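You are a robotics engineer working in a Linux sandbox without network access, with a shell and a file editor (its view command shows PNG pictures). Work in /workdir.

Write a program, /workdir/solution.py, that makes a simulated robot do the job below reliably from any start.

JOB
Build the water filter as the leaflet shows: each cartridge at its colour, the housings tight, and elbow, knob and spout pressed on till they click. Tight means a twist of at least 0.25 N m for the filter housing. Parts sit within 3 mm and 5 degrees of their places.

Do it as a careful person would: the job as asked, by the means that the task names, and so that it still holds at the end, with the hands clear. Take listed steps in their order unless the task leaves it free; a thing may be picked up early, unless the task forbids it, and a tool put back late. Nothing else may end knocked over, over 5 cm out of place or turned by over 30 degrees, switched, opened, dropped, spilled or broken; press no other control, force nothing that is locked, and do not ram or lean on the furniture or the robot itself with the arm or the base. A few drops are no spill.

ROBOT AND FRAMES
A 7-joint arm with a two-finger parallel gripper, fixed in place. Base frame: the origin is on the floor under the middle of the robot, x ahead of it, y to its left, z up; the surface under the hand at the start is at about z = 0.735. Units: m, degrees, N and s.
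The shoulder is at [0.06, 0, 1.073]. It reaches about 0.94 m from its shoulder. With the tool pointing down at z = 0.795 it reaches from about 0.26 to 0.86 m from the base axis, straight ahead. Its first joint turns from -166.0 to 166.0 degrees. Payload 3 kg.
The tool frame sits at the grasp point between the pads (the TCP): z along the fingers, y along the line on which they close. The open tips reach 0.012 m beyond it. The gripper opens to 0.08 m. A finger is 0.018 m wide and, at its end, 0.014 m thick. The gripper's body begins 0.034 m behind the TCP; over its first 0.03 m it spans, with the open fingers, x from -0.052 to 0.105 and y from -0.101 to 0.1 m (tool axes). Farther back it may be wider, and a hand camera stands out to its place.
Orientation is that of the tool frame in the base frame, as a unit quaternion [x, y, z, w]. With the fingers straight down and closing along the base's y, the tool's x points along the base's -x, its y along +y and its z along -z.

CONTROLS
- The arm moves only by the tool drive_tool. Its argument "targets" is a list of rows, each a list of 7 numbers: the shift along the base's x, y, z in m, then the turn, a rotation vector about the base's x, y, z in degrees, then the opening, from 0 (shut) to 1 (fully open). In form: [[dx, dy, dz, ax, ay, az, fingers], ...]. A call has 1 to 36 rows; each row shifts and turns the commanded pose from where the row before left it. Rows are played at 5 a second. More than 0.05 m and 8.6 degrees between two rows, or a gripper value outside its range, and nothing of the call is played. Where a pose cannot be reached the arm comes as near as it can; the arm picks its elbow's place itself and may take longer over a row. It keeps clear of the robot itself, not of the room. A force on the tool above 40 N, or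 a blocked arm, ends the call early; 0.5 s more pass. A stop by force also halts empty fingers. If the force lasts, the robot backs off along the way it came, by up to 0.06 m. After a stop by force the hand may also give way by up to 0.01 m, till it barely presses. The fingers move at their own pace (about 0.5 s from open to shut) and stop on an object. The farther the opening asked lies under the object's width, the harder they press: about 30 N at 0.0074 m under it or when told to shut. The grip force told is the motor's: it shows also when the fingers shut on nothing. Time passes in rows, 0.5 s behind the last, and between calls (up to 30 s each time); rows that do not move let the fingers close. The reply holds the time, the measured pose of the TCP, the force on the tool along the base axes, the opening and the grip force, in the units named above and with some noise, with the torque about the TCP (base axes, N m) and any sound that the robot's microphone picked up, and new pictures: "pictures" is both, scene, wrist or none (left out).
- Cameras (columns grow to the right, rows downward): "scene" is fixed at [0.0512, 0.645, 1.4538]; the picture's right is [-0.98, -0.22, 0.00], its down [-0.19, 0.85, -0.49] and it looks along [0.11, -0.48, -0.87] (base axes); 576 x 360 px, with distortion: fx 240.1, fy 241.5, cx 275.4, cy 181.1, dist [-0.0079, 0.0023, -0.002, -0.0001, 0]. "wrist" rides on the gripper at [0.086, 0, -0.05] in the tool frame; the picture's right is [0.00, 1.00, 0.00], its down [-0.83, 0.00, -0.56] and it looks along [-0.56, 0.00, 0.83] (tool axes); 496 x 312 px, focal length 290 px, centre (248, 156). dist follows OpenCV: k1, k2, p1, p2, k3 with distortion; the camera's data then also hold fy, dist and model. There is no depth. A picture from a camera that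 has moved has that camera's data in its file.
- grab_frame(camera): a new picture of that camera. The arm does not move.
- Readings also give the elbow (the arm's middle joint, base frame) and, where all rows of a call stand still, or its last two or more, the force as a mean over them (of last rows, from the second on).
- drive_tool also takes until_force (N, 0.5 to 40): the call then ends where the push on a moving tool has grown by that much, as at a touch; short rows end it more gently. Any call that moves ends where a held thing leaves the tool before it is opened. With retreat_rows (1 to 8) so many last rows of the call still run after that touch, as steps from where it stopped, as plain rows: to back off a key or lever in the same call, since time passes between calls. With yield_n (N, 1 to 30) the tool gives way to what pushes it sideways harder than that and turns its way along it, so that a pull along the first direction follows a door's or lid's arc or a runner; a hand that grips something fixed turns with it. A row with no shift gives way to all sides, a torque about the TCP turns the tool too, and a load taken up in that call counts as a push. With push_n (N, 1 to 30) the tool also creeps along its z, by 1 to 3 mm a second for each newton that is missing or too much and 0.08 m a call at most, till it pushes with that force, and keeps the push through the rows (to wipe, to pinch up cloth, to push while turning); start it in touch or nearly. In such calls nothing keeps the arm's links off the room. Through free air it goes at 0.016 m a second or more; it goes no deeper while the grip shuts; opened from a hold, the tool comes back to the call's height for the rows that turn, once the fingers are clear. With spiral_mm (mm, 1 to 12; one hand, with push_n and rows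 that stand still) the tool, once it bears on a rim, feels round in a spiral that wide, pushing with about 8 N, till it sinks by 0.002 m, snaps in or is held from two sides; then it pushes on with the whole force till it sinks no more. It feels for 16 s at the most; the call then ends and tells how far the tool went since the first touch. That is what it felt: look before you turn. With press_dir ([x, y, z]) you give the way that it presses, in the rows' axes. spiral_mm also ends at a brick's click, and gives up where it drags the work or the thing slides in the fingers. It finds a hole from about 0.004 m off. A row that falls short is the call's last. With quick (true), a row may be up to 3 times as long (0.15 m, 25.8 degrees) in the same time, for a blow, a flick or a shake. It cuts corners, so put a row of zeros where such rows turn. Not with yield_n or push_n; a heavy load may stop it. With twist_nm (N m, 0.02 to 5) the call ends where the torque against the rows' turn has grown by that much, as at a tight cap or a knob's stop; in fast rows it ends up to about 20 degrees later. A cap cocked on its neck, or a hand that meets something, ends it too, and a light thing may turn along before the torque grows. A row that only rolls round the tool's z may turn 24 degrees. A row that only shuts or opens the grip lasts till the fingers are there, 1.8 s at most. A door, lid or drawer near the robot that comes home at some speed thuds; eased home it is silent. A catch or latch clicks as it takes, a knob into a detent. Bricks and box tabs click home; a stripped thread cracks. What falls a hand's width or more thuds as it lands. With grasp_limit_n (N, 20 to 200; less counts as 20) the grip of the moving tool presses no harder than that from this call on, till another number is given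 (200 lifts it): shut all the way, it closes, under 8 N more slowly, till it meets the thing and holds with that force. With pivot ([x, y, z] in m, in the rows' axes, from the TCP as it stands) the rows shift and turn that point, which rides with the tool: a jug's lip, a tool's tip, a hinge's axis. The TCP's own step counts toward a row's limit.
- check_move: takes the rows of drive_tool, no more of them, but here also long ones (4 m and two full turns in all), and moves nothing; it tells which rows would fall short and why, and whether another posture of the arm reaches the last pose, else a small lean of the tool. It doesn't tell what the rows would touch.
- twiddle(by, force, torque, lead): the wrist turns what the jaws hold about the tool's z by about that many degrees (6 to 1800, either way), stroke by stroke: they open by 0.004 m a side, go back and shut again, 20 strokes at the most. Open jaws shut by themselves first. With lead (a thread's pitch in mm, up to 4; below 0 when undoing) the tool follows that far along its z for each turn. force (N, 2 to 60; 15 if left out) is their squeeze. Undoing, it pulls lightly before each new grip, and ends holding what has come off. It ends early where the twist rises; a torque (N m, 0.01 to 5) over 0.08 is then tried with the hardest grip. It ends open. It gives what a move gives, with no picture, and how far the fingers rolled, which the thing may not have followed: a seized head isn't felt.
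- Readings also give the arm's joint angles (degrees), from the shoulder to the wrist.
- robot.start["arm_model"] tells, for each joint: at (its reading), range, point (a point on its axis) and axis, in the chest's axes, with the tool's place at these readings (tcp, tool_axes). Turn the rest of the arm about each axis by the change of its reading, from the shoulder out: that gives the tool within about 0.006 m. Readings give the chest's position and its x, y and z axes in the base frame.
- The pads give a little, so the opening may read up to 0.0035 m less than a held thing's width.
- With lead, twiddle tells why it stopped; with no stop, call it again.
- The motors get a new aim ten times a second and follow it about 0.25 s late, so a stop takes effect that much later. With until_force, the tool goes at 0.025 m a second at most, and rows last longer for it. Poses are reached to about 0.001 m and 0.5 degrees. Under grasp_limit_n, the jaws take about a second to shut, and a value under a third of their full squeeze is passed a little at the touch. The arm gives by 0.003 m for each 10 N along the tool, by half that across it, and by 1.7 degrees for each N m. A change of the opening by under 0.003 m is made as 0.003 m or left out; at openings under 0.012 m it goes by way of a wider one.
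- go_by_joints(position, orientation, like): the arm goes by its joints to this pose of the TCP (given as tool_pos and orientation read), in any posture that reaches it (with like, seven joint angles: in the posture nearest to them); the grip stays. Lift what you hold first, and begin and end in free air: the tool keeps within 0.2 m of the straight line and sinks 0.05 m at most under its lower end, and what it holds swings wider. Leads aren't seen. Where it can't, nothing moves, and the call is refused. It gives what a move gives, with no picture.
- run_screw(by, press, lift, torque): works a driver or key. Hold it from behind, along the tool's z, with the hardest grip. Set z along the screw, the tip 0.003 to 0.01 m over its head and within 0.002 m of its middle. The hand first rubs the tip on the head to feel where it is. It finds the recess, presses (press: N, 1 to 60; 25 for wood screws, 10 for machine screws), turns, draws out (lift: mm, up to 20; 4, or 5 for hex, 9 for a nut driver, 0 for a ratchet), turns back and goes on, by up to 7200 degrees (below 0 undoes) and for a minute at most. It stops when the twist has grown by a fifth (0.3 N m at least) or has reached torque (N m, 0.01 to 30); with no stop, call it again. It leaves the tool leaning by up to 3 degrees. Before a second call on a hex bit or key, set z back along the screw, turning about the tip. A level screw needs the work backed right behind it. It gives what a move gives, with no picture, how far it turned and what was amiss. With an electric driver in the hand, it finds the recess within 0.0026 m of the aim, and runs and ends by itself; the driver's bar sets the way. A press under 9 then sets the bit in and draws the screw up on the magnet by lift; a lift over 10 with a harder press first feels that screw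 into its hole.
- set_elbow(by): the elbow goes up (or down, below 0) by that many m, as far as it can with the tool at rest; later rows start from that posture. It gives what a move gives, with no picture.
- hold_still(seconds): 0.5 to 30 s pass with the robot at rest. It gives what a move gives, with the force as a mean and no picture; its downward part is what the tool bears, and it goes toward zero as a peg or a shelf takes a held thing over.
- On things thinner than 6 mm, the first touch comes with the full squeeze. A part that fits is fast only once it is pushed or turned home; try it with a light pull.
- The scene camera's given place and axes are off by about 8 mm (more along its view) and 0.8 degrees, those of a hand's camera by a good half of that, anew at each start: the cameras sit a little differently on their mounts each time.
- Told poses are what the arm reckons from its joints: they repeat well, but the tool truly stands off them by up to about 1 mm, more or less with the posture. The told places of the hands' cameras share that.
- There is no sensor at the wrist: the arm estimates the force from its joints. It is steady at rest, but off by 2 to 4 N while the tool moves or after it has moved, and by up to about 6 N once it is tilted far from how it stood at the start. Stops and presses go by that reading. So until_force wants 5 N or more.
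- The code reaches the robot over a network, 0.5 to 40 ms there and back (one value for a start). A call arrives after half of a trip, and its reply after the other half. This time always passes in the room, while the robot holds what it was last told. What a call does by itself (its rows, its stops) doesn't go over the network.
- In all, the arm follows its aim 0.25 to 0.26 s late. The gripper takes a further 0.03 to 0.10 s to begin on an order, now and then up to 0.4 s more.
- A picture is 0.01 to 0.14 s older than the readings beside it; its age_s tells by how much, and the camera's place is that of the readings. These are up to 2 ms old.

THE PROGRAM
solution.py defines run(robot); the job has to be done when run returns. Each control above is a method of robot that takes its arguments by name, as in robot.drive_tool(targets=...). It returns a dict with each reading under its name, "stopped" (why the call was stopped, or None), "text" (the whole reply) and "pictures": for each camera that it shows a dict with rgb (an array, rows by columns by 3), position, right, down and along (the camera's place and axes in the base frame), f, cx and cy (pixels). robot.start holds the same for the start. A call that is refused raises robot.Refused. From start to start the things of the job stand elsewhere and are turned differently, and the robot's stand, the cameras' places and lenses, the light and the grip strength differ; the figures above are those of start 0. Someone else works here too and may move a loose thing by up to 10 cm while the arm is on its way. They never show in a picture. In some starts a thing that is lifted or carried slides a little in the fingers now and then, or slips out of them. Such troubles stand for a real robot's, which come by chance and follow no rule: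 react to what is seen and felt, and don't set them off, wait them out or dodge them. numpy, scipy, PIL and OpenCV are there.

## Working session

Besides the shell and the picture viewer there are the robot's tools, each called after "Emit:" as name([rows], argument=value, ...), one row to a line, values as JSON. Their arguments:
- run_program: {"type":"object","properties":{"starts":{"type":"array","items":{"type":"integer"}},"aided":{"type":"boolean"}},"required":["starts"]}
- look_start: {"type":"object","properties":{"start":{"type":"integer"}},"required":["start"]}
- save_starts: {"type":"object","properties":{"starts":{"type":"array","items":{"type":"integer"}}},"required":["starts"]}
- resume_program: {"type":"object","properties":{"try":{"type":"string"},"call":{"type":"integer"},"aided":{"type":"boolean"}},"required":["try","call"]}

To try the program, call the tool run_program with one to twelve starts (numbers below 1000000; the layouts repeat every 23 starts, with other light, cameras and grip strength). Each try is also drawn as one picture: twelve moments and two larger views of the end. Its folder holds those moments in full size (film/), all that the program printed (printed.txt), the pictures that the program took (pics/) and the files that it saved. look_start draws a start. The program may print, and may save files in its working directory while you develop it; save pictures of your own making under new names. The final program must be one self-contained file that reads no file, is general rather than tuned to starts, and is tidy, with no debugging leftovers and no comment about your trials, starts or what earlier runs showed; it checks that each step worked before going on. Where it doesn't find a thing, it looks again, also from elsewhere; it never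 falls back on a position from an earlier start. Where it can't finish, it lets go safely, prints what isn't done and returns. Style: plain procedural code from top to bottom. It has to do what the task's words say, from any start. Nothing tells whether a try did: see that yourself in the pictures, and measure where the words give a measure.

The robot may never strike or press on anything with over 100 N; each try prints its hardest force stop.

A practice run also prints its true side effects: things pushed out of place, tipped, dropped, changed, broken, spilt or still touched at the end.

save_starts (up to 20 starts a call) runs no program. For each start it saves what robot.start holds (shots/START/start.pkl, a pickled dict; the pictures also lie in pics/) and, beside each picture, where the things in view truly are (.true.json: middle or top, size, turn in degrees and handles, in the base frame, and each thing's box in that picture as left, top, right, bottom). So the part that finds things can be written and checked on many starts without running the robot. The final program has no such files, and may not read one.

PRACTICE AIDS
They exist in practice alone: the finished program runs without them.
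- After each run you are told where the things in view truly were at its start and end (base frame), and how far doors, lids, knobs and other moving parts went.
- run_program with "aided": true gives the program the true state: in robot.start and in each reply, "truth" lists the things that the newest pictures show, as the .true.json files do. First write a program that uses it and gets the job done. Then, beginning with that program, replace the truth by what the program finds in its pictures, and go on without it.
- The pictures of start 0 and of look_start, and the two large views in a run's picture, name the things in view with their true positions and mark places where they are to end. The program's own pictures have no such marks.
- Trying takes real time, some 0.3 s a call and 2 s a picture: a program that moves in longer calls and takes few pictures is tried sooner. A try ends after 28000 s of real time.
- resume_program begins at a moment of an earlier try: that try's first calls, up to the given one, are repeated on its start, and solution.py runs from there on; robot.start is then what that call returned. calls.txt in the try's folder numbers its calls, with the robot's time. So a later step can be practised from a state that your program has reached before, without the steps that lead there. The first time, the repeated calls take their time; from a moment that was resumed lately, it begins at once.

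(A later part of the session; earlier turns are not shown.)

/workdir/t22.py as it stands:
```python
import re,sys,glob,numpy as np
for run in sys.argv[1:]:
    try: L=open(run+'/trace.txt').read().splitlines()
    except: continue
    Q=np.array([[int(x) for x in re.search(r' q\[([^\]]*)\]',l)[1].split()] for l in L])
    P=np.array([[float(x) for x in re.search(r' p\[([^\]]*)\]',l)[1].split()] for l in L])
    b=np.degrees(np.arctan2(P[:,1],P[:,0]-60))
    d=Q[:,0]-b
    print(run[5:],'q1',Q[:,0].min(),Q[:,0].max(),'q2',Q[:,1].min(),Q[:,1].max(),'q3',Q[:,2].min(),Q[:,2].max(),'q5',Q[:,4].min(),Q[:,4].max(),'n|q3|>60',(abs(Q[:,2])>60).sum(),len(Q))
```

```bash
cd /workdir; grep -B12 -A14 "not well" runs/039_start66/out.txt | cut -c1-170; grep -A60 "dropped elbow" runs/039_start73/out.txt | grep -E "^\[|likeliest|!!" | cut -c1-190; grep -c straighten runs/03[89]_*/out.txt | grep -v ":0"; python3 t22.py runs/039_*
```

```text
   lower -5.1 [-0.26  0.17] [0.9, -0.1, -0.9] stopped in row 10: the force on the tool changed by as much as was asked; the commanded pose now lies on the row's line, as 
   likeliest seal 60 [0.66, 0.09] at [612. 445. 798.] moved [-1.41  0.09 -5.21]
[53 p21] ('seal', -90.0, 0) at [612. 445. 798.] up0.88 err [-0.5  -0.1   0.67] yaw 1.0 tilt 28/27 w55 cost 0.9 tilt -0 h 8 yaw 0 direct
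   still_there 0.72 0.43 [ 0.23  0.16 -0.  ]
   gripped 54.4 34.6
   measure_grip [0.28 0.68] gain 0.45 [ 1.28 -0.5   7.59] [ 3.28  4.44 -0.05] ERR [-1.7  2.3 -5.3] tilt 5/3
   base_seen 1.0 [ 0.31  0.39 -0.24] [-0.   -0.    0.01]
   lower 13.4 [0.31 0.19] [1.3, -0.5, -1.3] 
   measure_grip [0.6  0.48] gain 0.11 [ 0.18  0.15 -0.16] [-0.1   0.08  0.  ] ERR [-2.4  1.4 -4.3] tilt 0/5
   lower 10.2 [0.38 0.28] [1.1, -1.3, -0.2] stopped in row 5: the force on the tool changed by as much as was asked; the commanded pose now lies on the row's line, as far
   base_seen 0.97 [ 0.34  0.29 -0.06] [-0.   -0.    0.06]
   inspect [0.75 0.76 0.77 0.82 0.66 0.5  0.49 0.51 0.49 0.5  0.74] 0.54 [ 0.53 -0.04  9.37] [16.22 15.44 -1.17]
!! not well seal 74 True
   likeliest base 60 [0.52, 0.55] at [684. 373. 765.] moved [-0.07 -0.15  0.  ]
   likeliest seal 60 [0.54, 0.52] at [623. 437. 795.] moved [ 0.04 -0.27  1.46]
[86 p33] ('seal', -90.0, 0) at [623. 437. 795.] up0.92 err [-0.21  0.59  0.49] yaw 159.4 tilt 23/22 w55 cost 0.9 tilt 15 h 8 yaw 0 direct
   still_there 0.63 0.32 [ 0.52 -0.36 -0.  ]
   gripped 56.0 33.6
   measure_grip [0.83 0.82] gain 0.11 [ 0.19 -0.05  0.71] [0.35 0.59 0.  ] ERR [0.1 0.4 0.5] tilt 1/1
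   base_seen 1.0 [ 0.21  0.21 -0.25] [-0.   -0.   -0.05]
   lower 14.0 [0.2  0.51] [1.8, 0.1, -0.8] 
   measure_grip [0.75 0.71] gain 0.01 [ 0.49 -0.02 -0.55] [0.22 1.78 0.  ] ERR [-0.5 -0.2  1.5] tilt 2/1
   lower 5.2 [ 0.72 -0.06] [1.6, 0.1, -0.1] stopped in row 8: the force on the tool changed by as much as was asked; the commanded pose now lies on the row's line, as far
   base_seen 0.96 [ 0.06  0.07 -0.09] [-0.   -0.    0.02]
   inspect [0.85 0.89 0.89 0.66 0.68 0.57 0.55 0.57 0.64 0.67 0.66] 0.52 [-0.13 -0.07 -2.3 ] [-0.27 -0.53 -0.01]
   likeliest seal 60 [0.68, 0.83] at [600. 267. 762.] moved [-0.61  0.88  0.43]
[112 p42] ('seal', 0.0, 0) at [600. 267. 762.] up1.00 err [-0.06 -0.08 -0.12] yaw 46.8 tilt 0/0 w8 cost 1.6 tilt 10 h 13 yaw 0 stop [678. 381. 805.] up 1.00
!! dropped elbow 591
   likeliest base 60 [0.03, 0.32] at [687. 388. 764.] moved [ 0.12 -0.28  0.  ]
   likeliest elbow 60 [0.08, 0.0] at [619. 263. 763.] moved [ 4.64 65.82  0.01]
   likeliest elbow 220 [0.35, 0.0] at [536. 193. 751.] moved [-78.47  -3.47 -11.92]
   likeliest elbow 60 [0.18, 0.0] at [487. 234. 754.] moved [-48.72  40.39   3.06]
   likeliest elbow 450 [0.11] at [494.  45. 751.] moved [ -42.41 -148.47    0.13]
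   likeliest elbow 60 [0.0, -0.0] at [471.  44. 751.] moved [-22.81  -1.39  -0.17]
   likeliest elbow 700 [0.18] at [202. 881. 756.] moved [-292.02  836.17    5.68]
   likeliest elbow 60 [0.02, 0.0] at [204. 930. 751.] moved [ 2.59 49.16 -5.84]
   likeliest elbow 60 [0.47, 0.22] at [484. 234. 752.] moved [-3.31  0.35 -2.1 ]
[685 p192] ('elbow', -157, 0) at [484. 234. 752.] up-1.00 err [-0.18 -0.46  0.03] yaw 0.4 tilt 180/180 w26 cost 16.4 tilt -140 h 2 yaw -260 stop [567.  28. 756.] up -0.27
   likeliest elbow 60 [0.49, 0.63] at [567.  40. 749.] moved [-1.18 -2.88 -3.29]
[707 p198] ('elbow', -157, 0) at [567.  40. 749.] up-0.04 err [-0.24  0.54  0.2 ] yaw -0.1 tilt 92/90 w38 cost 8.9 tilt -48 h 28 yaw -257 stop [572.  41. 739.] up 0.96
   likeliest elbow 60 [0.49, 0.05] at [575.  40. 750.] moved [ 7.37 -2.59 -2.54]
[729 p204] ('elbow', -157, 0) at [575.  40. 750.] up1.00 err [-0.41  0.42 -0.02] yaw 0.5 tilt 0/0 w26 cost 1.9 tilt 50 h 24 yaw -160 direct
!! spiral elbow 744 [-0.71 -0.61  1.14]
   likeliest spout 60 [0.25, 0.19, 0.42] at [904. 205. 846.] moved [-4.41  0.24  0.84]
   likeliest spout 60 [0.35, 0.52, 0.3] at [907. 197. 846.] moved [-0.32  0.3   0.05]
   likeliest knob 60 [0.41, 0.56] at [700. 177. 756.] moved [0.16 0.16 0.03]
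[779 p219] ('knob', 157, -27) at [700. 177. 756.] up1.00 err [ 0.25 -0.12  0.43] yaw 50.0 tilt 0/0 w26 cost 2.3 tilt -20 h 16 yaw 0 direct
runs/039_start73/out.txt:1
039_start60 q1 -50 51 q2 -37 82 q3 -22 76 q5 -73 49 n|q3|>60 18 633
039_start62 q1 -34 65 q2 -20 79 q3 -34 69 q5 -81 57 n|q3|>60 15 705
039_start63 q1 -56 82 q2 -25 79 q3 -54 62 q5 -74 44 n|q3|>60 3 636
039_start64 q1 -48 111 q2 -24 70 q3 -51 73 q5 -56 54 n|q3|>60 9 692
039_start65 q1 -38 84 q2 -40 82 q3 -31 74 q5 -94 86 n|q3|>60 12 847
039_start66 q1 -40 71 q2 -19 86 q3 -43 76 q5 -64 63 n|q3|>60 18 688
039_start67 q1 -20 101 q2 -22 80 q3 -50 79 q5 -102 49 n|q3|>60 13 680
039_start68 q1 -29 98 q2 -40 78 q3 -28 68 q5 -85 52 n|q3|>60 9 673
039_start70 q1 -33 70 q2 -20 79 q3 -45 73 q5 -72 51 n|q3|>60 23 691
039_start73 q1 -60 88 q2 -24 83 q3 -43 75 q5 -57 76 n|q3|>60 9 827
039_start74 q1 -36 85 q2 -42 74 q3 -36 73 q5 -68 56 n|q3|>60 16 739
039_start75 q1 -28 60 q2 -25 75 q3 -53 73 q5 -72 51 n|q3|>60 21 655
```

```bash
cd /workdir && ls && cat build.sh && wc -l src/*.py && cat src/10_frames.py src/20_parts.py src/30_arm.py
```

```text
__pycache__
a.txt
b.txt
ba.py
build.sh
crops.py
dbg2.py
dbg3.py
dbg4.py
dbg5.py
dbg_plan.py
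e1.py
ed.py
exp_common.py
geo.py
geo1.py
geo2.py
he.npy
lay.py
lib0.py
mkset.py
mkset2.py
mont.py
off.py
ortho.py
pics
rj.py
rl.py
runs
see.py
seelog.py
shots
showtruth.py
solution.py
src
src_bak1
src_bak2
src_bak3
src_bak4
src_bak5
src_bak6
src_bak7
src_bak8
src_bak9
start0
t1.py
t10.py
t11.py
t12.py
t13.py
t14.py
t15.py
t16.py
t17.py
t18.py
t19.py
t2.py
t20.py
t21.py
t22.py
t23.py
t24.py
t25.py
t26.py
t27.py
t28.py
t29.py
t3.py
t30.py
t31.py
t3b.py
t4.py
t5.py
t6.py
t7.py
t8.py
t9.py
t_cal.py
t_cmd.py
t_find.py
t_grip.py
t_held.py
t_plan.py
t_shape.py
t_stub.py
v
#!/bin/bash
cd /workdir
case $1 in
 final) cat src/[0-9]*.py | grep -v '# DEBUG' > solution.py;;
 dev) cat src/[0-9]*.py src/dev.py > solution.py;;
 drops) (cat src/[0-9]*.py src/dev.py; echo "DROPS = $2") > solution.py;;
 resume) (cat src/[0-9]*.py src/dev.py; echo "RESUME = ('/workdir/runs/$2', $3); DROPS = ${4:-dict()}") > solution.py;;
 *) cat "$@" src/dev.py > solution.py;;
esac
python3 -m py_compile solution.py
    79 src/10_frames.py
   100 src/20_parts.py
   120 src/30_arm.py
   169 src/40_motion.py
   199 src/50_pictures.py
   309 src/60_finding.py
   201 src/65_looking.py
   274 src/70_planning.py
   194 src/80_handling.py
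   250 src/85_fitting.py
   107 src/90_run.py
    94 src/dev.py
    45 src/exp_seal.py
    31 src/exp_survey.py
  2172 total
"""Builds the water filter: seals, cartridges, housings, elbow, knob and spout, in that order.

Lengths are in millimetres and angles in degrees. A pose is a 4 x 4 matrix in the robot's base
frame; a part's own frame sits in the middle of its foot, with z along its axis.
"""
from contextlib import suppress
from functools import partial

import cv2
import numpy as np
from scipy.ndimage import maximum_filter1d
from scipy.spatial.transform import Rotation

# ---------------------------------------------------------------------------- poses

UP = np.array([0.0, 0.0, 1.0])
DOWN = np.diag([-1.0, 1.0, -1.0, 1.0])


def unit(v):
    return v / (np.linalg.norm(v, axis=-1, keepdims=True) + 1e-12)


def wrap(angle):
    return (angle + 180) % 360 - 180


def shift(x=0.0, y=0.0, z=0.0):
    offset = np.stack(np.broadcast_arrays(x, y, z), -1)
    pose = np.tile(np.eye(4), offset.shape[:-1] + (1, 1))
    pose[..., :3, 3] = offset
    return pose


def turn(x=0.0, y=0.0, z=0.0):
    vector = np.stack(np.broadcast_arrays(x, y, z), -1).astype(float)
    pose = np.tile(np.eye(4), vector.shape[:-1] + (1, 1))
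    matrices = Rotation.from_rotvec(vector.reshape(-1, 3), degrees=True).as_matrix()
    pose[..., :3, :3] = matrices.reshape(vector.shape[:-1] + (3, 3))
    return pose


def inverse(pose):
    return np.linalg.inv(pose)


def carry(pose, points):
    """Points given in the frame of a pose (or of many poses), in the frame outside it."""
    points = np.asarray(points, float)
    if points.ndim == 1:
        return pose[..., :3, :3] @ points + pose[..., :3, 3]
    return points @ np.swapaxes(pose[..., :3, :3], -1, -2) + pose[..., None, :3, 3]


def heading(vector):
    return np.degrees(np.arctan2(vector[..., 1], vector[..., 0]))


def angle_between(a, b):
    return np.degrees(np.arccos(np.clip(np.sum(unit(a) * unit(b), -1), -1, 1)))


def step_between(a, b):
    """Shift and rotation vector, along the base's axes, that lead from one pose to another."""
    rotation = Rotation.from_matrix(b[:3, :3] @ a[:3, :3].T)
    return b[:3, 3] - a[:3, 3], rotation.as_rotvec(degrees=True)


def grid(*axes):
    return [values.ravel() for values in np.meshgrid(*axes, indexing='ij')]


def in_batches(function, rows, size):
    """A function's results for many rows, worked out a few at a time to spare memory."""
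    return np.concatenate([function(rows[first:first + size]) for first in range(0, len(rows), size)])


SPINS = turn(z=np.arange(0, 360, 7.5))

# ---------------------------------------------------------------------------- the things

TABLE = 735.0
BOARD = 747.0
SLAB = 34.0
BOSS_TOP = 52.0
BOSSES = (-90.0, 0.0, 90.0)
NOZZLE = (0, -70, 111)


def tube(start, end, radius, colour, bore=0.0, edges='sides foot top'):
    """A cylinder; edges names those of its outlines that show well in a picture."""
    start, end = np.array(start, float), np.array(end, float)
    swing = unit(np.cross(UP, end - start)) * angle_between(UP, end - start)
    return {'pose': shift(*(start + end) / 2) @ turn(*swing), 'half': (radius, np.linalg.norm(end - start) / 2),
            'bore': bore, 'colour': colour, 'edges': edges}


def post(x, y, low, high, radius, colour, **details):
    return tube((x, y, low), (x, y, high), radius, colour, **details)


def block(middle, half, colour, rounding=0.0):
    return {'pose': shift(*middle), 'half': half, 'rounding': rounding, 'colour': colour, 'edges': 'outline'}


def on_bend(angle):
    """A point on the middle line of the spout's bend."""
    return 0, -35 + 35 * np.cos(np.radians(angle)), 130 + 35 * np.sin(np.radians(angle))


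def spout_shape():
    line = [(0, 0, 38), *map(on_bend, range(0, 181, 20)), NOZZLE]
    return [post(0, 0, 0, 30, 12.5, 'chrome', edges='sides foot')] + [
        dict(tube(a, b, 5, 'chrome', edges='sides'), padding=13) for a, b in zip(line, line[1:])]


SHAPES = {
    'board': [block((0, 0, -6), (360, 165, 6), 'walnut')],
    'leaflet': [dict(block((0, 0, 0), (225, 6, 156), 'print'), pose=shift(0, 255, 120) @ turn(x=-30))],
    'base': [block((0, 0, 17), (185, 50, 17), 'white', rounding=5),
             post(-157, 0, SLAB, 46.5, 6.1, 'blue'),
             post(157, -27, SLAB, 44, 3.7, 'brass'),
             post(157, 24, SLAB, 50, 5, 'chrome', edges=''),
             *[post(x, 0, SLAB, BOSS_TOP, 21, 'white', edges='') for x in BOSSES],
             *[post(x, 0, BOSS_TOP, 72, 5.7, 'white', edges='') for x in BOSSES]],
    'rest': [block((0, 0, 6), (125, 16, 6), 'white')],
    'stand': [block((0, 0, 6), (45, 45, 6), 'pine'), post(0, 0, 12, 31, 4, 'pine', edges='')],
    'seal': [post(0, 0, 0.3, 5.7, 28.3, 'black', bore=22.6, edges='foot top bore')],
    'sediment': [post(0, 0, 0, 97.5, 17.3, 'white', bore=7.5, edges='sides foot top bore')],
    'carbon': [post(0, 0, 0, 97.5, 17.3, 'black', bore=7.5)],
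    'mineral': [post(0, 0, 0, 97.5, 17.3, 'orange', bore=7.5, edges='sides foot top bore')],
    'housing': [post(0, 0, 0, 19.3, 28.8, 'blue', bore=23),
                post(0, 0, 19.3, 112, 26.8, 'clear', edges='sides'),
                post(0, 0, 112, 121, 22, 'clear', edges='')],
    'elbow': [post(0, 0, 0.4, 31.2, 12.9, 'grey'),
              tube((-20.2, 0, 23.6), (-12, 0, 23.6), 6.5, 'grey', edges='sides'),
              tube((-23.9, 0, 23.6), (-20.2, 0, 23.6), 7, 'blue')],
    'knob': [post(0, 0, 0.6, 16.1, 13.5, 'blue')],
    'spout': spout_shape(),
}
CHANNEL = [block((0, 0, 2), (125, 12, 2), 'white')] + [block((0, y, 6), (125, 3, 6), 'white') for y in (-15, 15)]
TABLE_TOP = block((700, 0, TABLE - 100), (3000, 3000, 100), 'pine')
CARTRIDGES = ('sediment', 'carbon', 'mineral')
LENGTHS = {'seal': 6, 'housing': 121, 'elbow': 31, 'knob': 19, 'spout': 170, **dict.fromkeys(CARTRIDGES, 97.5)}
FLAT_TILTS = {'knob': 90.0, 'spout': 93.3}
CORE_HEIGHTS = {'base': 30, 'rest': 6, 'stand': 10, 'housing': 28, 'knob': 10, 'elbow': 13, 'seal': 3}


def new_thing(kind, pose=np.eye(4)):
    return {'kind': kind, 'shape': SHAPES[kind], 'pose': pose, 'score': 0.0,
            'misses': [], 'doubts': [], 'failures': 0, 'fast': False}


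def solids_of(things):
    return [dict(piece, pose=thing['pose'] @ piece['pose']) for thing in things for piece in thing['shape']]


def things_but(job, *left_out):
    return [thing for thing in job['things'] if all(thing is not other for other in left_out)]


def middle_of(thing):
    return carry(thing['pose'], UP * LENGTHS.get(thing['kind'], SLAB) / 2)


def heights_of(part):
    """Heights of the lowest and the highest point of a part."""
    spans = [piece['pose'][2, 3] + np.array([-1, 1]) * np.dot(piece['half'], (np.hypot(*piece['pose'][2, :2]), abs(piece['pose'][2, 2])))
             for piece in solids_of([part])]
    return np.min(spans), np.max(spans)


def obstacles(job, *left_out):
    """The solids to keep clear of; thin pipes are padded, lest they slip between the points that stand for the hand."""
    things = things_but(job, job['held'], *left_out)
    solids = solids_of([dict(thing, shape=CHANNEL) if thing['kind'] == 'rest' else thing for thing in things])
    return [TABLE_TOP] + [dict(solid, half=np.add(solid['half'], solid.get('padding', 0))) for solid in solids]


# ---------------------------------------------------------------------------- the arm

SHOULDER = np.array([60.0, 0.0, 1073.0])
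UPPER_ARM, FOREARM, WRIST_OFFSET, TOOL_LENGTH = 326.6, 392.8, 88.0, 207.0
CAMERA_PITCH = 55.75
CAMERA_MOUNT = shift(86, 0, -50) @ turn(y=CAMERA_PITCH - 90) @ turn(z=90)


def posture(tools):
    """Wrist, elbow, spare reach and the three wrist angles of the arm with its elbow up."""
    along = tools[..., :3, 2]
    flange = tools[..., :3, 3] - TOOL_LENGTH * along
    wrist = flange
    for _ in range(5):
        line = wrist - SHOULDER
        length = np.linalg.norm(line, axis=-1, keepdims=True)
        line = line / length
        above = unit(UP - line[..., 2:] * line)
        dip = np.arccos(np.clip((length ** 2 + FOREARM ** 2 - UPPER_ARM ** 2) / (2 * length * FOREARM), -1, 1))
        elbow = wrist - FOREARM * (np.cos(dip) * line - np.sin(dip) * above)
        dip = np.maximum(dip, 0.1) + np.radians(12.1)
        forward = np.cos(dip) * line - np.sin(dip) * above
        side = unit(forward - np.sum(forward * along, -1, keepdims=True) * along)
        wrist = flange - WRIST_OFFSET * side
    under = -np.sin(dip) * line - np.cos(dip) * above
    roll = np.degrees(np.arctan2(np.sum(tools[..., :3, 1] * side, -1), -np.sum(tools[..., :3, 0] * side, -1)))
    return {'wrist': wrist, 'elbow': elbow,
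            'spare': UPPER_ARM + FOREARM - np.linalg.norm(wrist - SHOULDER, axis=-1),
            'swing': angle_between(along - np.sum(along * forward, -1, keepdims=True) * forward, under),
            'bend': angle_between(forward, along),
            'roll': wrap(roll + 45) - 45}


def strain(tools):
    """Zero for an easy posture, rising to one at the limits of the arm and above one beyond them."""
    arm = posture(tools)
    straight = np.maximum(20 - arm['bend'], 0)
    limits = [(45 - arm['spare']) / 43, (arm['spare'] - 370) / 60, (arm['swing'] - 60 + 4 * straight) / 45,
              (45 - arm['bend'] - 0.8 * straight) / 29, (arm['bend'] - 125) / 25, (np.abs(arm['roll'] + 45) - 100) / 57]
    return np.maximum(np.max(limits, 0), 0)


def polar(tool):
    """A tool pose as bearing, radius, height, yaw and the two parts of its tilt."""
    offset = tool[:3, 3] - SHOULDER
    bearing = heading(offset)
    local = turn(z=-bearing) @ tool @ DOWN
    tilt = unit(np.cross(UP, local[:3, 2])) * angle_between(UP, local[:3, 2])
    yaw = heading((turn(*-tilt) @ local)[:3, 0])
    roll = posture(tool)['roll']
    return np.array([bearing, np.hypot(*offset[:2]), tool[2, 3], wrap(yaw + roll) - roll, tilt[0], tilt[1]])


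def from_polar(values):
    bearing, radius, height, yaw, tilt_x, tilt_y = np.asarray(values).T
    return shift(SHOULDER[0]) @ turn(z=bearing) @ shift(radius, 0, height) @ turn(tilt_x, tilt_y) @ turn(z=yaw) @ DOWN


def drawn_in(values):
    """Tool poses for rows of polar values, drawn towards the robot where the arm is too short."""
    values = np.array(values)
    for _ in range(4):
        values[:, 1] -= np.maximum(4 - posture(from_polar(values))['spare'], 0)
    return from_polar(values)


def box_points(xs, ys, zs):
    """Points on the faces of a box, given the values to sample along each axis."""
    points = np.stack(grid(xs, ys, zs), 1)
    return points[((points == points.min(0)) | (points == points.max(0))).any(1)]


def finger_points(opening):
    outline = [(0, 12), (7, 12), (14, 12), (0, 3), (15, 3), (0, -8), (17, -8), (21, -20), (27, -33)]
    return np.array([(x, side * (opening / 2 + y), z) for x in (-9, -3, 3, 9) for side in (-1, 1) for y, z in outline])


def body_points():
    across = np.linspace(-102, 102, 17)
    palm = [(x, y, z) for x, z in ((0, -34), (11, -34), (-11, -34), (21, -35), (-21, -35)) for y in across]
    shell = box_points((-1, 0, 1), across[::2], (-50, -68, -86, -105))
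    shell[:, 0] *= 23 + 9 * (1 - np.abs(shell[:, 1]) / 102)
    plug = box_points((-52, -38), (-19, -6, 6, 19), (-45, -62, -80, -100))
    camera = [(x, y, z) for x, z in ((45, -56), (58, -60), (72, -62), (86, -57), (99, -50), (104, -58), (110, -66),
                                     (100, -80), (88, -95)) for y in (-16, -5, 5, 16)]
    angle, depth = grid(np.radians(np.arange(0, 360, 30)), (-125, -150, -180, -215, -250))
    flange = np.stack([58 * np.cos(angle), 58 * np.sin(angle), depth], 1)
    return np.vstack([palm, shell, plug, camera, flange])


BODY_POINTS = body_points()


def gaps(points, solids):
    """Distance from each point to the nearest solid, negative inside one."""
    flat = points.reshape(-1, 3).astype(np.float32)
    nearest = np.full(len(flat), 1000.0, np.float32)
    for solid in solids:
        pose, half = solid['pose'], solid['half']
        local = np.abs((flat - pose[:3, 3].astype(np.float32)) @ pose[:3, :3].astype(np.float32))
        if len(half) == 2:
            out = [np.hypot(local[:, 0], local[:, 1]) - half[0], local[:, 2] - half[1]]
        else:
            out = [local[:, k] - half[k] for k in range(3)]
        distance = np.sqrt(sum(np.maximum(v, 0) ** 2 for v in out)) + np.minimum(np.maximum.reduce(out), 0)
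        np.minimum(nearest, distance, out=nearest, casting='unsafe')
    return nearest.reshape(points.shape[:-1])


def clearance(tools, solids, points):
    """For each tool pose, the least gap that the given points of the hand and the arm leave to the solids."""
    arm = posture(tools)
    links = arm['wrist'][:, None] + np.linspace(0, 1, 6)[:, None] * (arm['elbow'] - arm['wrist'])[:, None]
    middle = tools[:, :3, 3].mean(0)
    spread = np.linalg.norm(tools[:, :3, 3] - middle, axis=1).max() + 320
    near = [solid for solid in solids if gaps(middle, [solid]) < spread]
    hand = in_batches(lambda some: gaps(carry(some, points), near).min(1), tools, 200)
    return np.minimum(hand, gaps(links, solids).min(1) - 75)
```

```bash
cd /workdir && cat src/40_motion.py src/50_pictures.py
```

```text
# ---------------------------------------------------------------------------- moving


def tool_pose(job):
    pose = shift(*(1000 * np.array(job['reply']['tool_pos'])))
    pose[:3, :3] = Rotation.from_quat(job['reply']['orientation']).as_matrix()
    return pose


def separation(poses, pose):
    """How far poses lie from another, with a degree counting as two millimetres."""
    turns = Rotation.from_matrix(poses[..., :3, :3] @ pose[:3, :3].T).magnitude()
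    return np.hypot(np.linalg.norm(poses[..., :3, 3] - pose[:3, 3], axis=-1), 2 * np.degrees(turns))


def follow_aim(job, steps):
    """Keeps count of the commanded pose, from which the next rows will start."""
    aims, stopped, tool = job['aim'][None], job['reply']['stopped'], tool_pose(job)
    for move, rotation in steps:
        shares = np.linspace(0.05, 1, 20)[:, None]
        row = turn(*(shares * rotation).T) @ aims[-1]
        row[:, :3, 3] = aims[-1, :3, 3] + shares * move
        aims = np.vstack([aims, row])
    job['aim'] = aims[np.argmin(separation(aims, tool)) if stopped else -1]
    if separation(job['aim'], tool) > 5 or 'measured' in (stopped or ''):
        job['aim'] = tool


def drive(job, steps, **options):
    """Plays steps of (shift, turn) with the present opening; tells why the arm stopped early, if it did."""
    for batch in [steps[first:first + 36] for first in range(0, len(steps), 36)]:
        rows = [[*map(float, move / 1000), *map(float, rotation), job['opening'] / 80] for move, rotation in batch]
        job['reply'] = job['robot'].drive_tool(targets=rows, **options)
        job['sounds'] += str(job['reply'].get('heard') or '')
        follow_aim(job, batch)
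        if job['held']:
            job['held']['pose'] = tool_pose(job) @ job['grip']
        if job['reply']['stopped']:
            break
    return job['reply']['stopped']


def pause(job, rows=1, **options):
    return drive(job, [(np.zeros(3), np.zeros(3))] * rows, **options)


def set_opening(job, opening):
    """Moves the fingers and tells how far apart they have come to rest."""
    job['opening'] = float(np.clip(opening, 0, 80))
    pause(job)
    return 1000 * job['reply']['gripper_width']


def shut(job):
    """Shuts the fingers, once more if a jolt halts them, and tells how far apart they have come to rest."""
    for _ in range(3):
        width = set_opening(job, 0)
        if not job['reply']['stopped']:
            break
    return width


def trust_readings(job, share):
    """In free air, draws the count of the commanded pose a share of the way to the measured one."""
    move, rotation = step_between(job['aim'], tool_pose(job))
    place = job['aim'][:3, 3] + share * move
    job['aim'] = turn(*share * rotation) @ job['aim']
    job['aim'][:3, 3] = place


def move_straight(job, goal, pace=30.0, **options):
    move, rotation = step_between(job['aim'], goal)
    count = int(max(np.ceil(np.linalg.norm(move) / pace), np.ceil(np.linalg.norm(rotation) / 7), 1))
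    stopped = drive(job, [(move / count, rotation / count)] * count, **options)
    trust_readings(job, 0 if stopped else 0.4)
    return stopped


def rise(job, height, **options):
    return move_straight(job, shift(z=height) @ job['aim'], 12, **options)


def polar_lengths(corners):
    """Lengths of the legs between rows of polar values, with turns counted as lengths too."""
    return np.abs(np.diff(corners, axis=0) / [np.degrees(1 / corners[:, 1].max()), 1, 1, 0.3, 0.25, 0.25]).max(1)


def route(job, goal):
    """Tool poses that lead to a goal over everything in between, with a held part kept low; None if there is no room."""
    solids, points = obstacles(job), hand_points(job)
    ends = np.array([polar(job['aim']), polar(goal)])
    line = np.linspace(*ends, int(polar_lengths(ends * [1, 1, 0, 1, 1, 1])[0] / 12) + 2)
    line[1:-1, 2] = ends[:, 2].min() if job['held'] else ends[:, 2].max()
    plan, spare = carry(from_polar(line), points[::7])[..., :2], clearance(from_polar(ends), solids, points) - 2
    wanted = np.minimum(*[spare[end] + 0.3 * np.linalg.norm(plan - plan[end], axis=2).max(1) for end in (0, -1)])
    for _ in range(24):
        tight = clearance(drawn_in(line), solids, points) < np.minimum(wanted, 22)
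        if not tight[1:-1].any():
            break
        line[1:-1, 2] += 15 * tight[1:-1] * (line[1:-1, 2] < 1180)
        line[:, 2] = np.minimum(np.maximum.accumulate(line[:, 2]), np.maximum.accumulate(line[::-1, 2])[::-1])
    line[:, 2] = maximum_filter1d(line[:, 2], 3)
    corners = np.vstack([ends[0], line, ends[1]])
    marks = np.r_[0, np.cumsum(polar_lengths(corners) + 1e-6)]
    samples = np.linspace(0, marks[-1], int(marks[-1] / 5) + 2)
    path = drawn_in(np.stack([np.interp(samples, marks, column) for column in corners.T], 1))
    path[[0, -1]] = job['aim'], goal
    return path if clearance(path, solids, points).min() >= min(*spare, 3) else None


def steps_along(path, pace):
    """Cuts a path into rows that start and end gently."""
    moves = np.linalg.norm(np.diff(path[:, :3, 3], axis=0), axis=1)
    turns = Rotation.from_matrix(path[1:, :3, :3] @ path[:-1, :3, :3].transpose(0, 2, 1)).magnitude()
    marks = np.r_[0, np.cumsum(np.maximum(moves / pace, np.degrees(turns) / 6) + 1e-9)]
    sizes = np.r_[0.5, np.ones(int(marks[-1])), 0.5]
    picks = np.searchsorted(marks, np.cumsum(sizes)[:-1] / sizes.sum() * marks[-1])
    poses = path[np.r_[0, picks, len(path) - 1]]
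    return [step_between(a, b) for a, b in zip(poses, poses[1:])]


def hand_points(job):
    """Points, in the tool's frame, on the hand and on what it holds."""
    points = [BODY_POINTS, finger_points(1000 * job['reply']['gripper_width'])]
    if job['held']:
        points.append(carry(job['grip'], points_on(job['held']['kind'])))
    return np.vstack(points)


def lost_hold(job):
    """Whether the part that was held has left the fingers."""
    return bool(job['held']) and 1000 * job['reply']['gripper_width'] < 0.35 * job['gripped']


def travel(job, goal):
    """Takes the tool and what it holds to a pose in free air; tells whether it got there."""
    for _ in range(3):
        path = route(job, goal)
        if path is None:
            print('!! travel: no route', SPY.n)  # DEBUG
            return False
        stopped = drive(job, steps_along(path, 24 if job['held'] else 38))
        if lost_hold(job):
            return False
        if 'force' in (stopped or ''):
            print('!! travel: bumped', SPY.n, stopped[:70])  # DEBUG
            rise(job, 25, until_force=15)
            return False
        arrived = separation(tool_pose(job), goal) < 3
        trust_readings(job, 0.75 if arrived else 1)
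        if arrived and not stopped:
            return True
    return separation(tool_pose(job), goal) < 5


def straighten_arm(job):
    """Brings the elbow back over the shoulder; left alone, it wanders sideways till the first joint runs out of travel."""
    if posture(job['aim'])['elbow'][2] - 1000 * job['reply']['elbow'][2] > 15:
        job['reply'] = job['robot'].set_elbow(by=0.3)
    bearing = float(np.clip(polar(job['aim'])[0], -50, 50))
    high = from_polar([bearing, 440, 1150, 0, 0, 0])
    if abs(job['reply']['joint angles'][2]) > 50 and not job['held'] and travel(job, high):
        print('   straighten', SPY.n, job['reply']['joint angles'])  # DEBUG
        with suppress(job['robot'].Refused):
            job['reply'] = job['robot'].go_by_joints(
                position=list(high[:3, 3] / 1000), orientation=list(Rotation.from_matrix(high[:3, :3]).as_quat()),
                like=[bearing, -20, 0, 128, 0, 72, 0])
            job['aim'] = tool_pose(job)

# ---------------------------------------------------------------------------- pictures


FINGER_EDGES = np.array([[(9, side * 49.1, z), (0, 0, 1)] for side in (-1, 1) for z in range(-4, 8)] +
                        [[(9, side * y, 9), (0, 1, 0)] for side in (-1, 1) for y in np.arange(41, 47, 0.5)],
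                        float).transpose(1, 0, 2)


def read_picture(reply):
    """The wrist picture of a reply, the tool's pose, and a mask of the pixels that the fingers leave free."""
    picture = reply['pictures']['wrist']
    axes = np.eye(4)
    axes[:3, :3] = Rotation.from_matrix(np.array([picture[axis] for axis in ('right', 'down', 'along')]).T).as_matrix()
    tool = axes @ inverse(CAMERA_MOUNT)
    tool[:3, 3] = 1000 * np.array(reply['tool_pos'])
    rgb = np.asarray(picture['rgb'], np.float32) / 255
    view = {'rgb': rgb, 'tool': tool, 'focal': picture['f'], 'centre': np.array([picture['cx'], picture['cy']]) - 0.5,
            'free': np.ones(rgb.shape[:2], np.float32)}
    for side in (-1, 1):
        corners = box_points((-12, 12), side * (500 * reply['gripper_width'] + np.array([-5, 24])), (-20, 14))
        paint(view['free'], project(view, CAMERA_MOUNT, corners), 0)
    return view


def paint(image, pixels, value):
    cv2.fillConvexPoly(image, cv2.convexHull(np.round(np.clip(pixels, -2e4, 2e4)).astype(np.int32)), value)


def camera_of(job, view):
    return view['tool'] @ job['mount']


def project(view, camera, points):
    local = (points - camera[:3, 3]) @ camera[:3, :3]
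    return local[..., :2] / np.maximum(local[..., 2:], 1.0) * view['focal'] + view['centre']


def sample(image, pixels):
    """Values of an image between its pixels; zero outside it."""
    flat = pixels.reshape(-1, 2)
    rows = np.resize(flat, (len(flat) // 1000 + 1, 1000, 2)).astype(np.float32)
    values = cv2.remap(image, rows, None, cv2.INTER_LINEAR).reshape((-1,) + image.shape[2:])
    return values[:len(flat)].reshape(pixels.shape[:-1] + image.shape[2:])


def slab_span(origin, directions, half):
    directions = np.where(np.abs(directions) < 1e-9, 1e-9, directions)
    a, b = (-half - origin) / directions, (half - origin) / directions
    return np.minimum(a, b), np.maximum(a, b)


def round_span(origin, directions, radius):
    a, b = np.sum(directions ** 2, 1) + 1e-12, directions @ origin
    square = b * b - a * (origin @ origin - radius ** 2)
    root = np.sqrt(np.maximum(square, 0))
    return np.where(square > 0, (-b - root) / a, np.inf), np.where(square > 0, (-b + root) / a, -np.inf)


def hidden(eye, points, solids, swell):
    """Which points lie behind one of the solids, each taken larger by swell."""
    behind = np.zeros(len(points), bool)
    for solid in solids:
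        origin = (eye - solid['pose'][:3, 3]) @ solid['pose'][:3, :3]
        directions = (points - eye) @ solid['pose'][:3, :3]
        half = np.array(solid['half']) + swell - solid.get('rounding', 0) / 3
        if len(half) == 3:
            enter, leave = slab_span(origin, directions, half)
            enter, leave = enter.max(1), leave.min(1)
        else:
            enter, leave = slab_span(origin[2], directions[:, 2], half[1])
            first, last = round_span(origin[:2], directions[:, :2], half[0])
            enter, leave = np.maximum(enter, first), np.minimum(leave, last)
            if solid['bore']:
                first, last = round_span(origin[:2], directions[:, :2], solid['bore'] - swell)
                enter = np.where((first <= enter) & (last > enter), last, enter)
        behind |= (enter < leave) & (enter < 1) & (leave > 0)
    return behind


def outline(solid, eye):
    """Points on the edges that a solid shows to an eye, and the way in which each edge runs."""
    eye = carry(inverse(solid['pose']), eye)
    points, runs = [np.zeros((0, 3))], [np.zeros((0, 3))]
    if len(solid['half']) == 3:
        rounding, axes = solid['rounding'], np.eye(3)
        half = np.array(solid['half']) - rounding
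        for k, a, b in zip(*grid(range(3), (-1, 1), (-1, 1))):
            faces = np.array([a * axes[k - 1], b * axes[k - 2]])
            corner = faces.sum(0) * half
            if half[k] > 8 and np.prod(faces @ (eye - corner) - rounding) < 0:
                out = unit(np.cross(axes[k], eye - corner))
                along = np.linspace(-0.92, 0.92, int(half[k] / 5) + 2)[:, None] * half[k] * axes[k]
                points.append(corner + rounding * out * np.sign(out @ faces.sum(0)) + along)
                runs.append(np.tile(axes[k], (len(along), 1)))
    else:
        radius, half = solid['half']
        if 'sides' in solid['edges'] and np.hypot(*eye[:2]) > 1.5 * radius:
            heights = np.linspace(-0.8, 0.8, int(half / 2) + 2) * half
            for sign in (-1, 1):
                angle = np.arctan2(eye[1], eye[0]) + sign * np.arccos(radius / np.hypot(*eye[:2]))
                points.append([radius * np.cos(angle), radius * np.sin(angle), 0] + heights[:, None] * UP)
                runs.append(np.tile(UP, (len(heights), 1)))
        for name, height in (('foot', -half), ('top', half)):
            for rim in (radius, solid['bore'])[:1 + ('bore' in solid['edges'])] * (name in solid['edges']):
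                angle = np.linspace(0, 2 * np.pi, int(rim) + 14, endpoint=False)
                points.append(np.c_[rim * np.cos(angle), rim * np.sin(angle), np.full(len(angle), height)])
                runs.append(np.c_[-np.sin(angle), np.cos(angle), 0 * angle])
    return carry(solid['pose'], np.vstack(points)), np.vstack(runs) @ solid['pose'][:3, :3].T


def visible_outline(thing, others, view, camera):
    own = solids_of([thing])
    points, runs = map(np.vstack, zip(*[outline(solid, camera[:3, 3]) for solid in own]))
    pixels = project(view, camera, points)
    inside = (np.abs(pixels - view['centre']) < view['centre'] - 4).all(1) & (sample(view['free'], pixels) > 0.99)
    points, runs = points[inside], runs[inside]
    if len(points):
        covers = [solid for solid in others if gaps(points[0] + np.linspace(0, 1, 8)[:, None] * (camera[:3, 3] - points[0]),
                                                    [solid]).min() < np.ptp(points, axis=0).sum() + 40]
        clear = ~hidden(camera[:3, 3], points, own, -0.3) & ~hidden(camera[:3, 3], points, covers, 1.0)
        points, runs = points[clear], runs[clear]
    return points, runs


def find_edges(view, camera, points, runs, window):
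    """Offset in pixels from each model edge to the picture's edge near it, its weight, and its gradient in space."""
    pixels = project(view, camera, points)
    normals = unit(project(view, camera, points + 0.1 * runs) - pixels)[:, ::-1] * [1, -1]
    offsets = np.arange(-window - 1, window + 1.01, 0.25)
    profile = sample(view['rgb'], pixels[:, None] + offsets[:, None] * normals[:, None])
    slope = np.linalg.norm(profile[:, 6:] - profile[:, :-6], axis=2)
    offsets = offsets[3:-3]
    peaks = (slope[:, 1:-1] >= slope[:, :-2]) & (slope[:, 1:-1] >= slope[:, 2:])
    best = np.argmax(peaks * slope[:, 1:-1] * np.exp(-0.5 * (offsets[1:-1] / window) ** 2), 1) + 1
    rows = np.arange(len(points))
    strength = slope[rows, best] * peaks[rows, best - 1]
    crest = np.maximum(slope - 0.7 * slope[rows, best, None], 0) * (np.abs(offsets - offsets[best, None]) < 1.1) + 1e-9
    local = (points - camera[:3, 3]) @ camera[:3, :3]
    gradient = np.c_[normals, -np.sum(normals * local[:, :2], 1) / local[:, 2]] * view['focal'] / local[:, 2:]
    return crest @ offsets / crest.sum(1), np.clip((strength - 0.025) / 0.08, 0, 1), gradient @ camera[:3, :3].T


def leverage(frame, points, gradient):
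    """How far edges move in the picture for a shift along, and a turn about, each axis of a frame."""
    turning = np.radians(np.cross(points - frame[:3, 3], gradient))
    return np.c_[gradient @ frame[:3, :3], turning @ frame[:3, :3]]


def nudge(values):
    return shift(*values[:3]) @ turn(*values[3:])


def fit(job, views, things, leeway, windows=(5, 3, 2, 1.5, 1.5), frames=None, fingers=None):
    """Moves things till their outlines lie on the pictures' edges.

    leeway tells how far each is expected to shift along and turn about the axes of its frame.
    Given a picture of the open fingers, it also moves the camera on its mount.
    Returns for each thing the share of its visible outline that has found an edge.
    """
    frames = frames or [shift(*solids_of([thing])[0]['pose'][:3, 3]) for thing in things]
    starts, mount = [thing['pose'] for thing in things], job['mount']
    mount_leeway = [1e-4] * 6 if fingers is None else [5, 5, 5, 0.6, 0.6, 0.6]
    stiffness = 1 / np.r_[np.tile(leeway, len(things)), mount_leeway] ** 2
    values = np.zeros(len(stiffness))
    for window in windows:
        blocks, owners = [], []
        for index, thing in enumerate(things):
            others = solids_of([other for other in things_but(job, thing, job['held']) if other['kind'] != 'board'])
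            for view in views:
                camera = camera_of(job, view)
                points, runs = visible_outline(thing, others, view, camera)
                if len(points) > 5:
                    offset, weight, gradient = find_edges(view, camera, points, runs, window)
                    rows = np.zeros((len(points), len(values)))
                    rows[:, 6 * index:6 * index + 6] = leverage(frames[index] @ shift(*values[6 * index:][:3]), points, gradient)
                    rows[:, -6:] = -leverage(camera, points, gradient)
                    blocks.append(np.c_[rows, offset, weight])
                    owners += [index] * len(points)
        if not blocks:
            return [0.0] * len(things)
        if fingers is not None and window <= 5:
            offset, weight, gradient = find_edges(fingers, job['mount'], *FINGER_EDGES, window)
            blocks.append(np.c_[np.zeros((len(offset), len(values) - 6)), -leverage(job['mount'], FINGER_EDGES[0], gradient),
                                offset, 4 * weight])
            owners += [-1] * len(offset)
        table = np.vstack(blocks)
        rows, offset, weight = table[:, :-2], table[:, -2], table[:, -1]
        step = np.zeros(len(values))
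        for _ in range(8):
            trust = weight / (1 + ((offset - rows @ step) / (window / 3)) ** 2)
            step = np.linalg.solve(rows.T * trust @ rows + np.diag(stiffness), rows.T @ (trust * offset) - stiffness * values)
        values += step
        job['mount'] = mount @ nudge(values[-6:])
        for index, thing in enumerate(things):
            thing['pose'] = frames[index] @ nudge(values[6 * index:][:6]) @ inverse(frames[index]) @ starts[index]
    found = (np.abs(offset - rows @ step) < 0.9) & (weight > 0.2)
    return [found[np.array(owners) == index].sum() / max(owners.count(index), 20) for index in range(len(things))]
```

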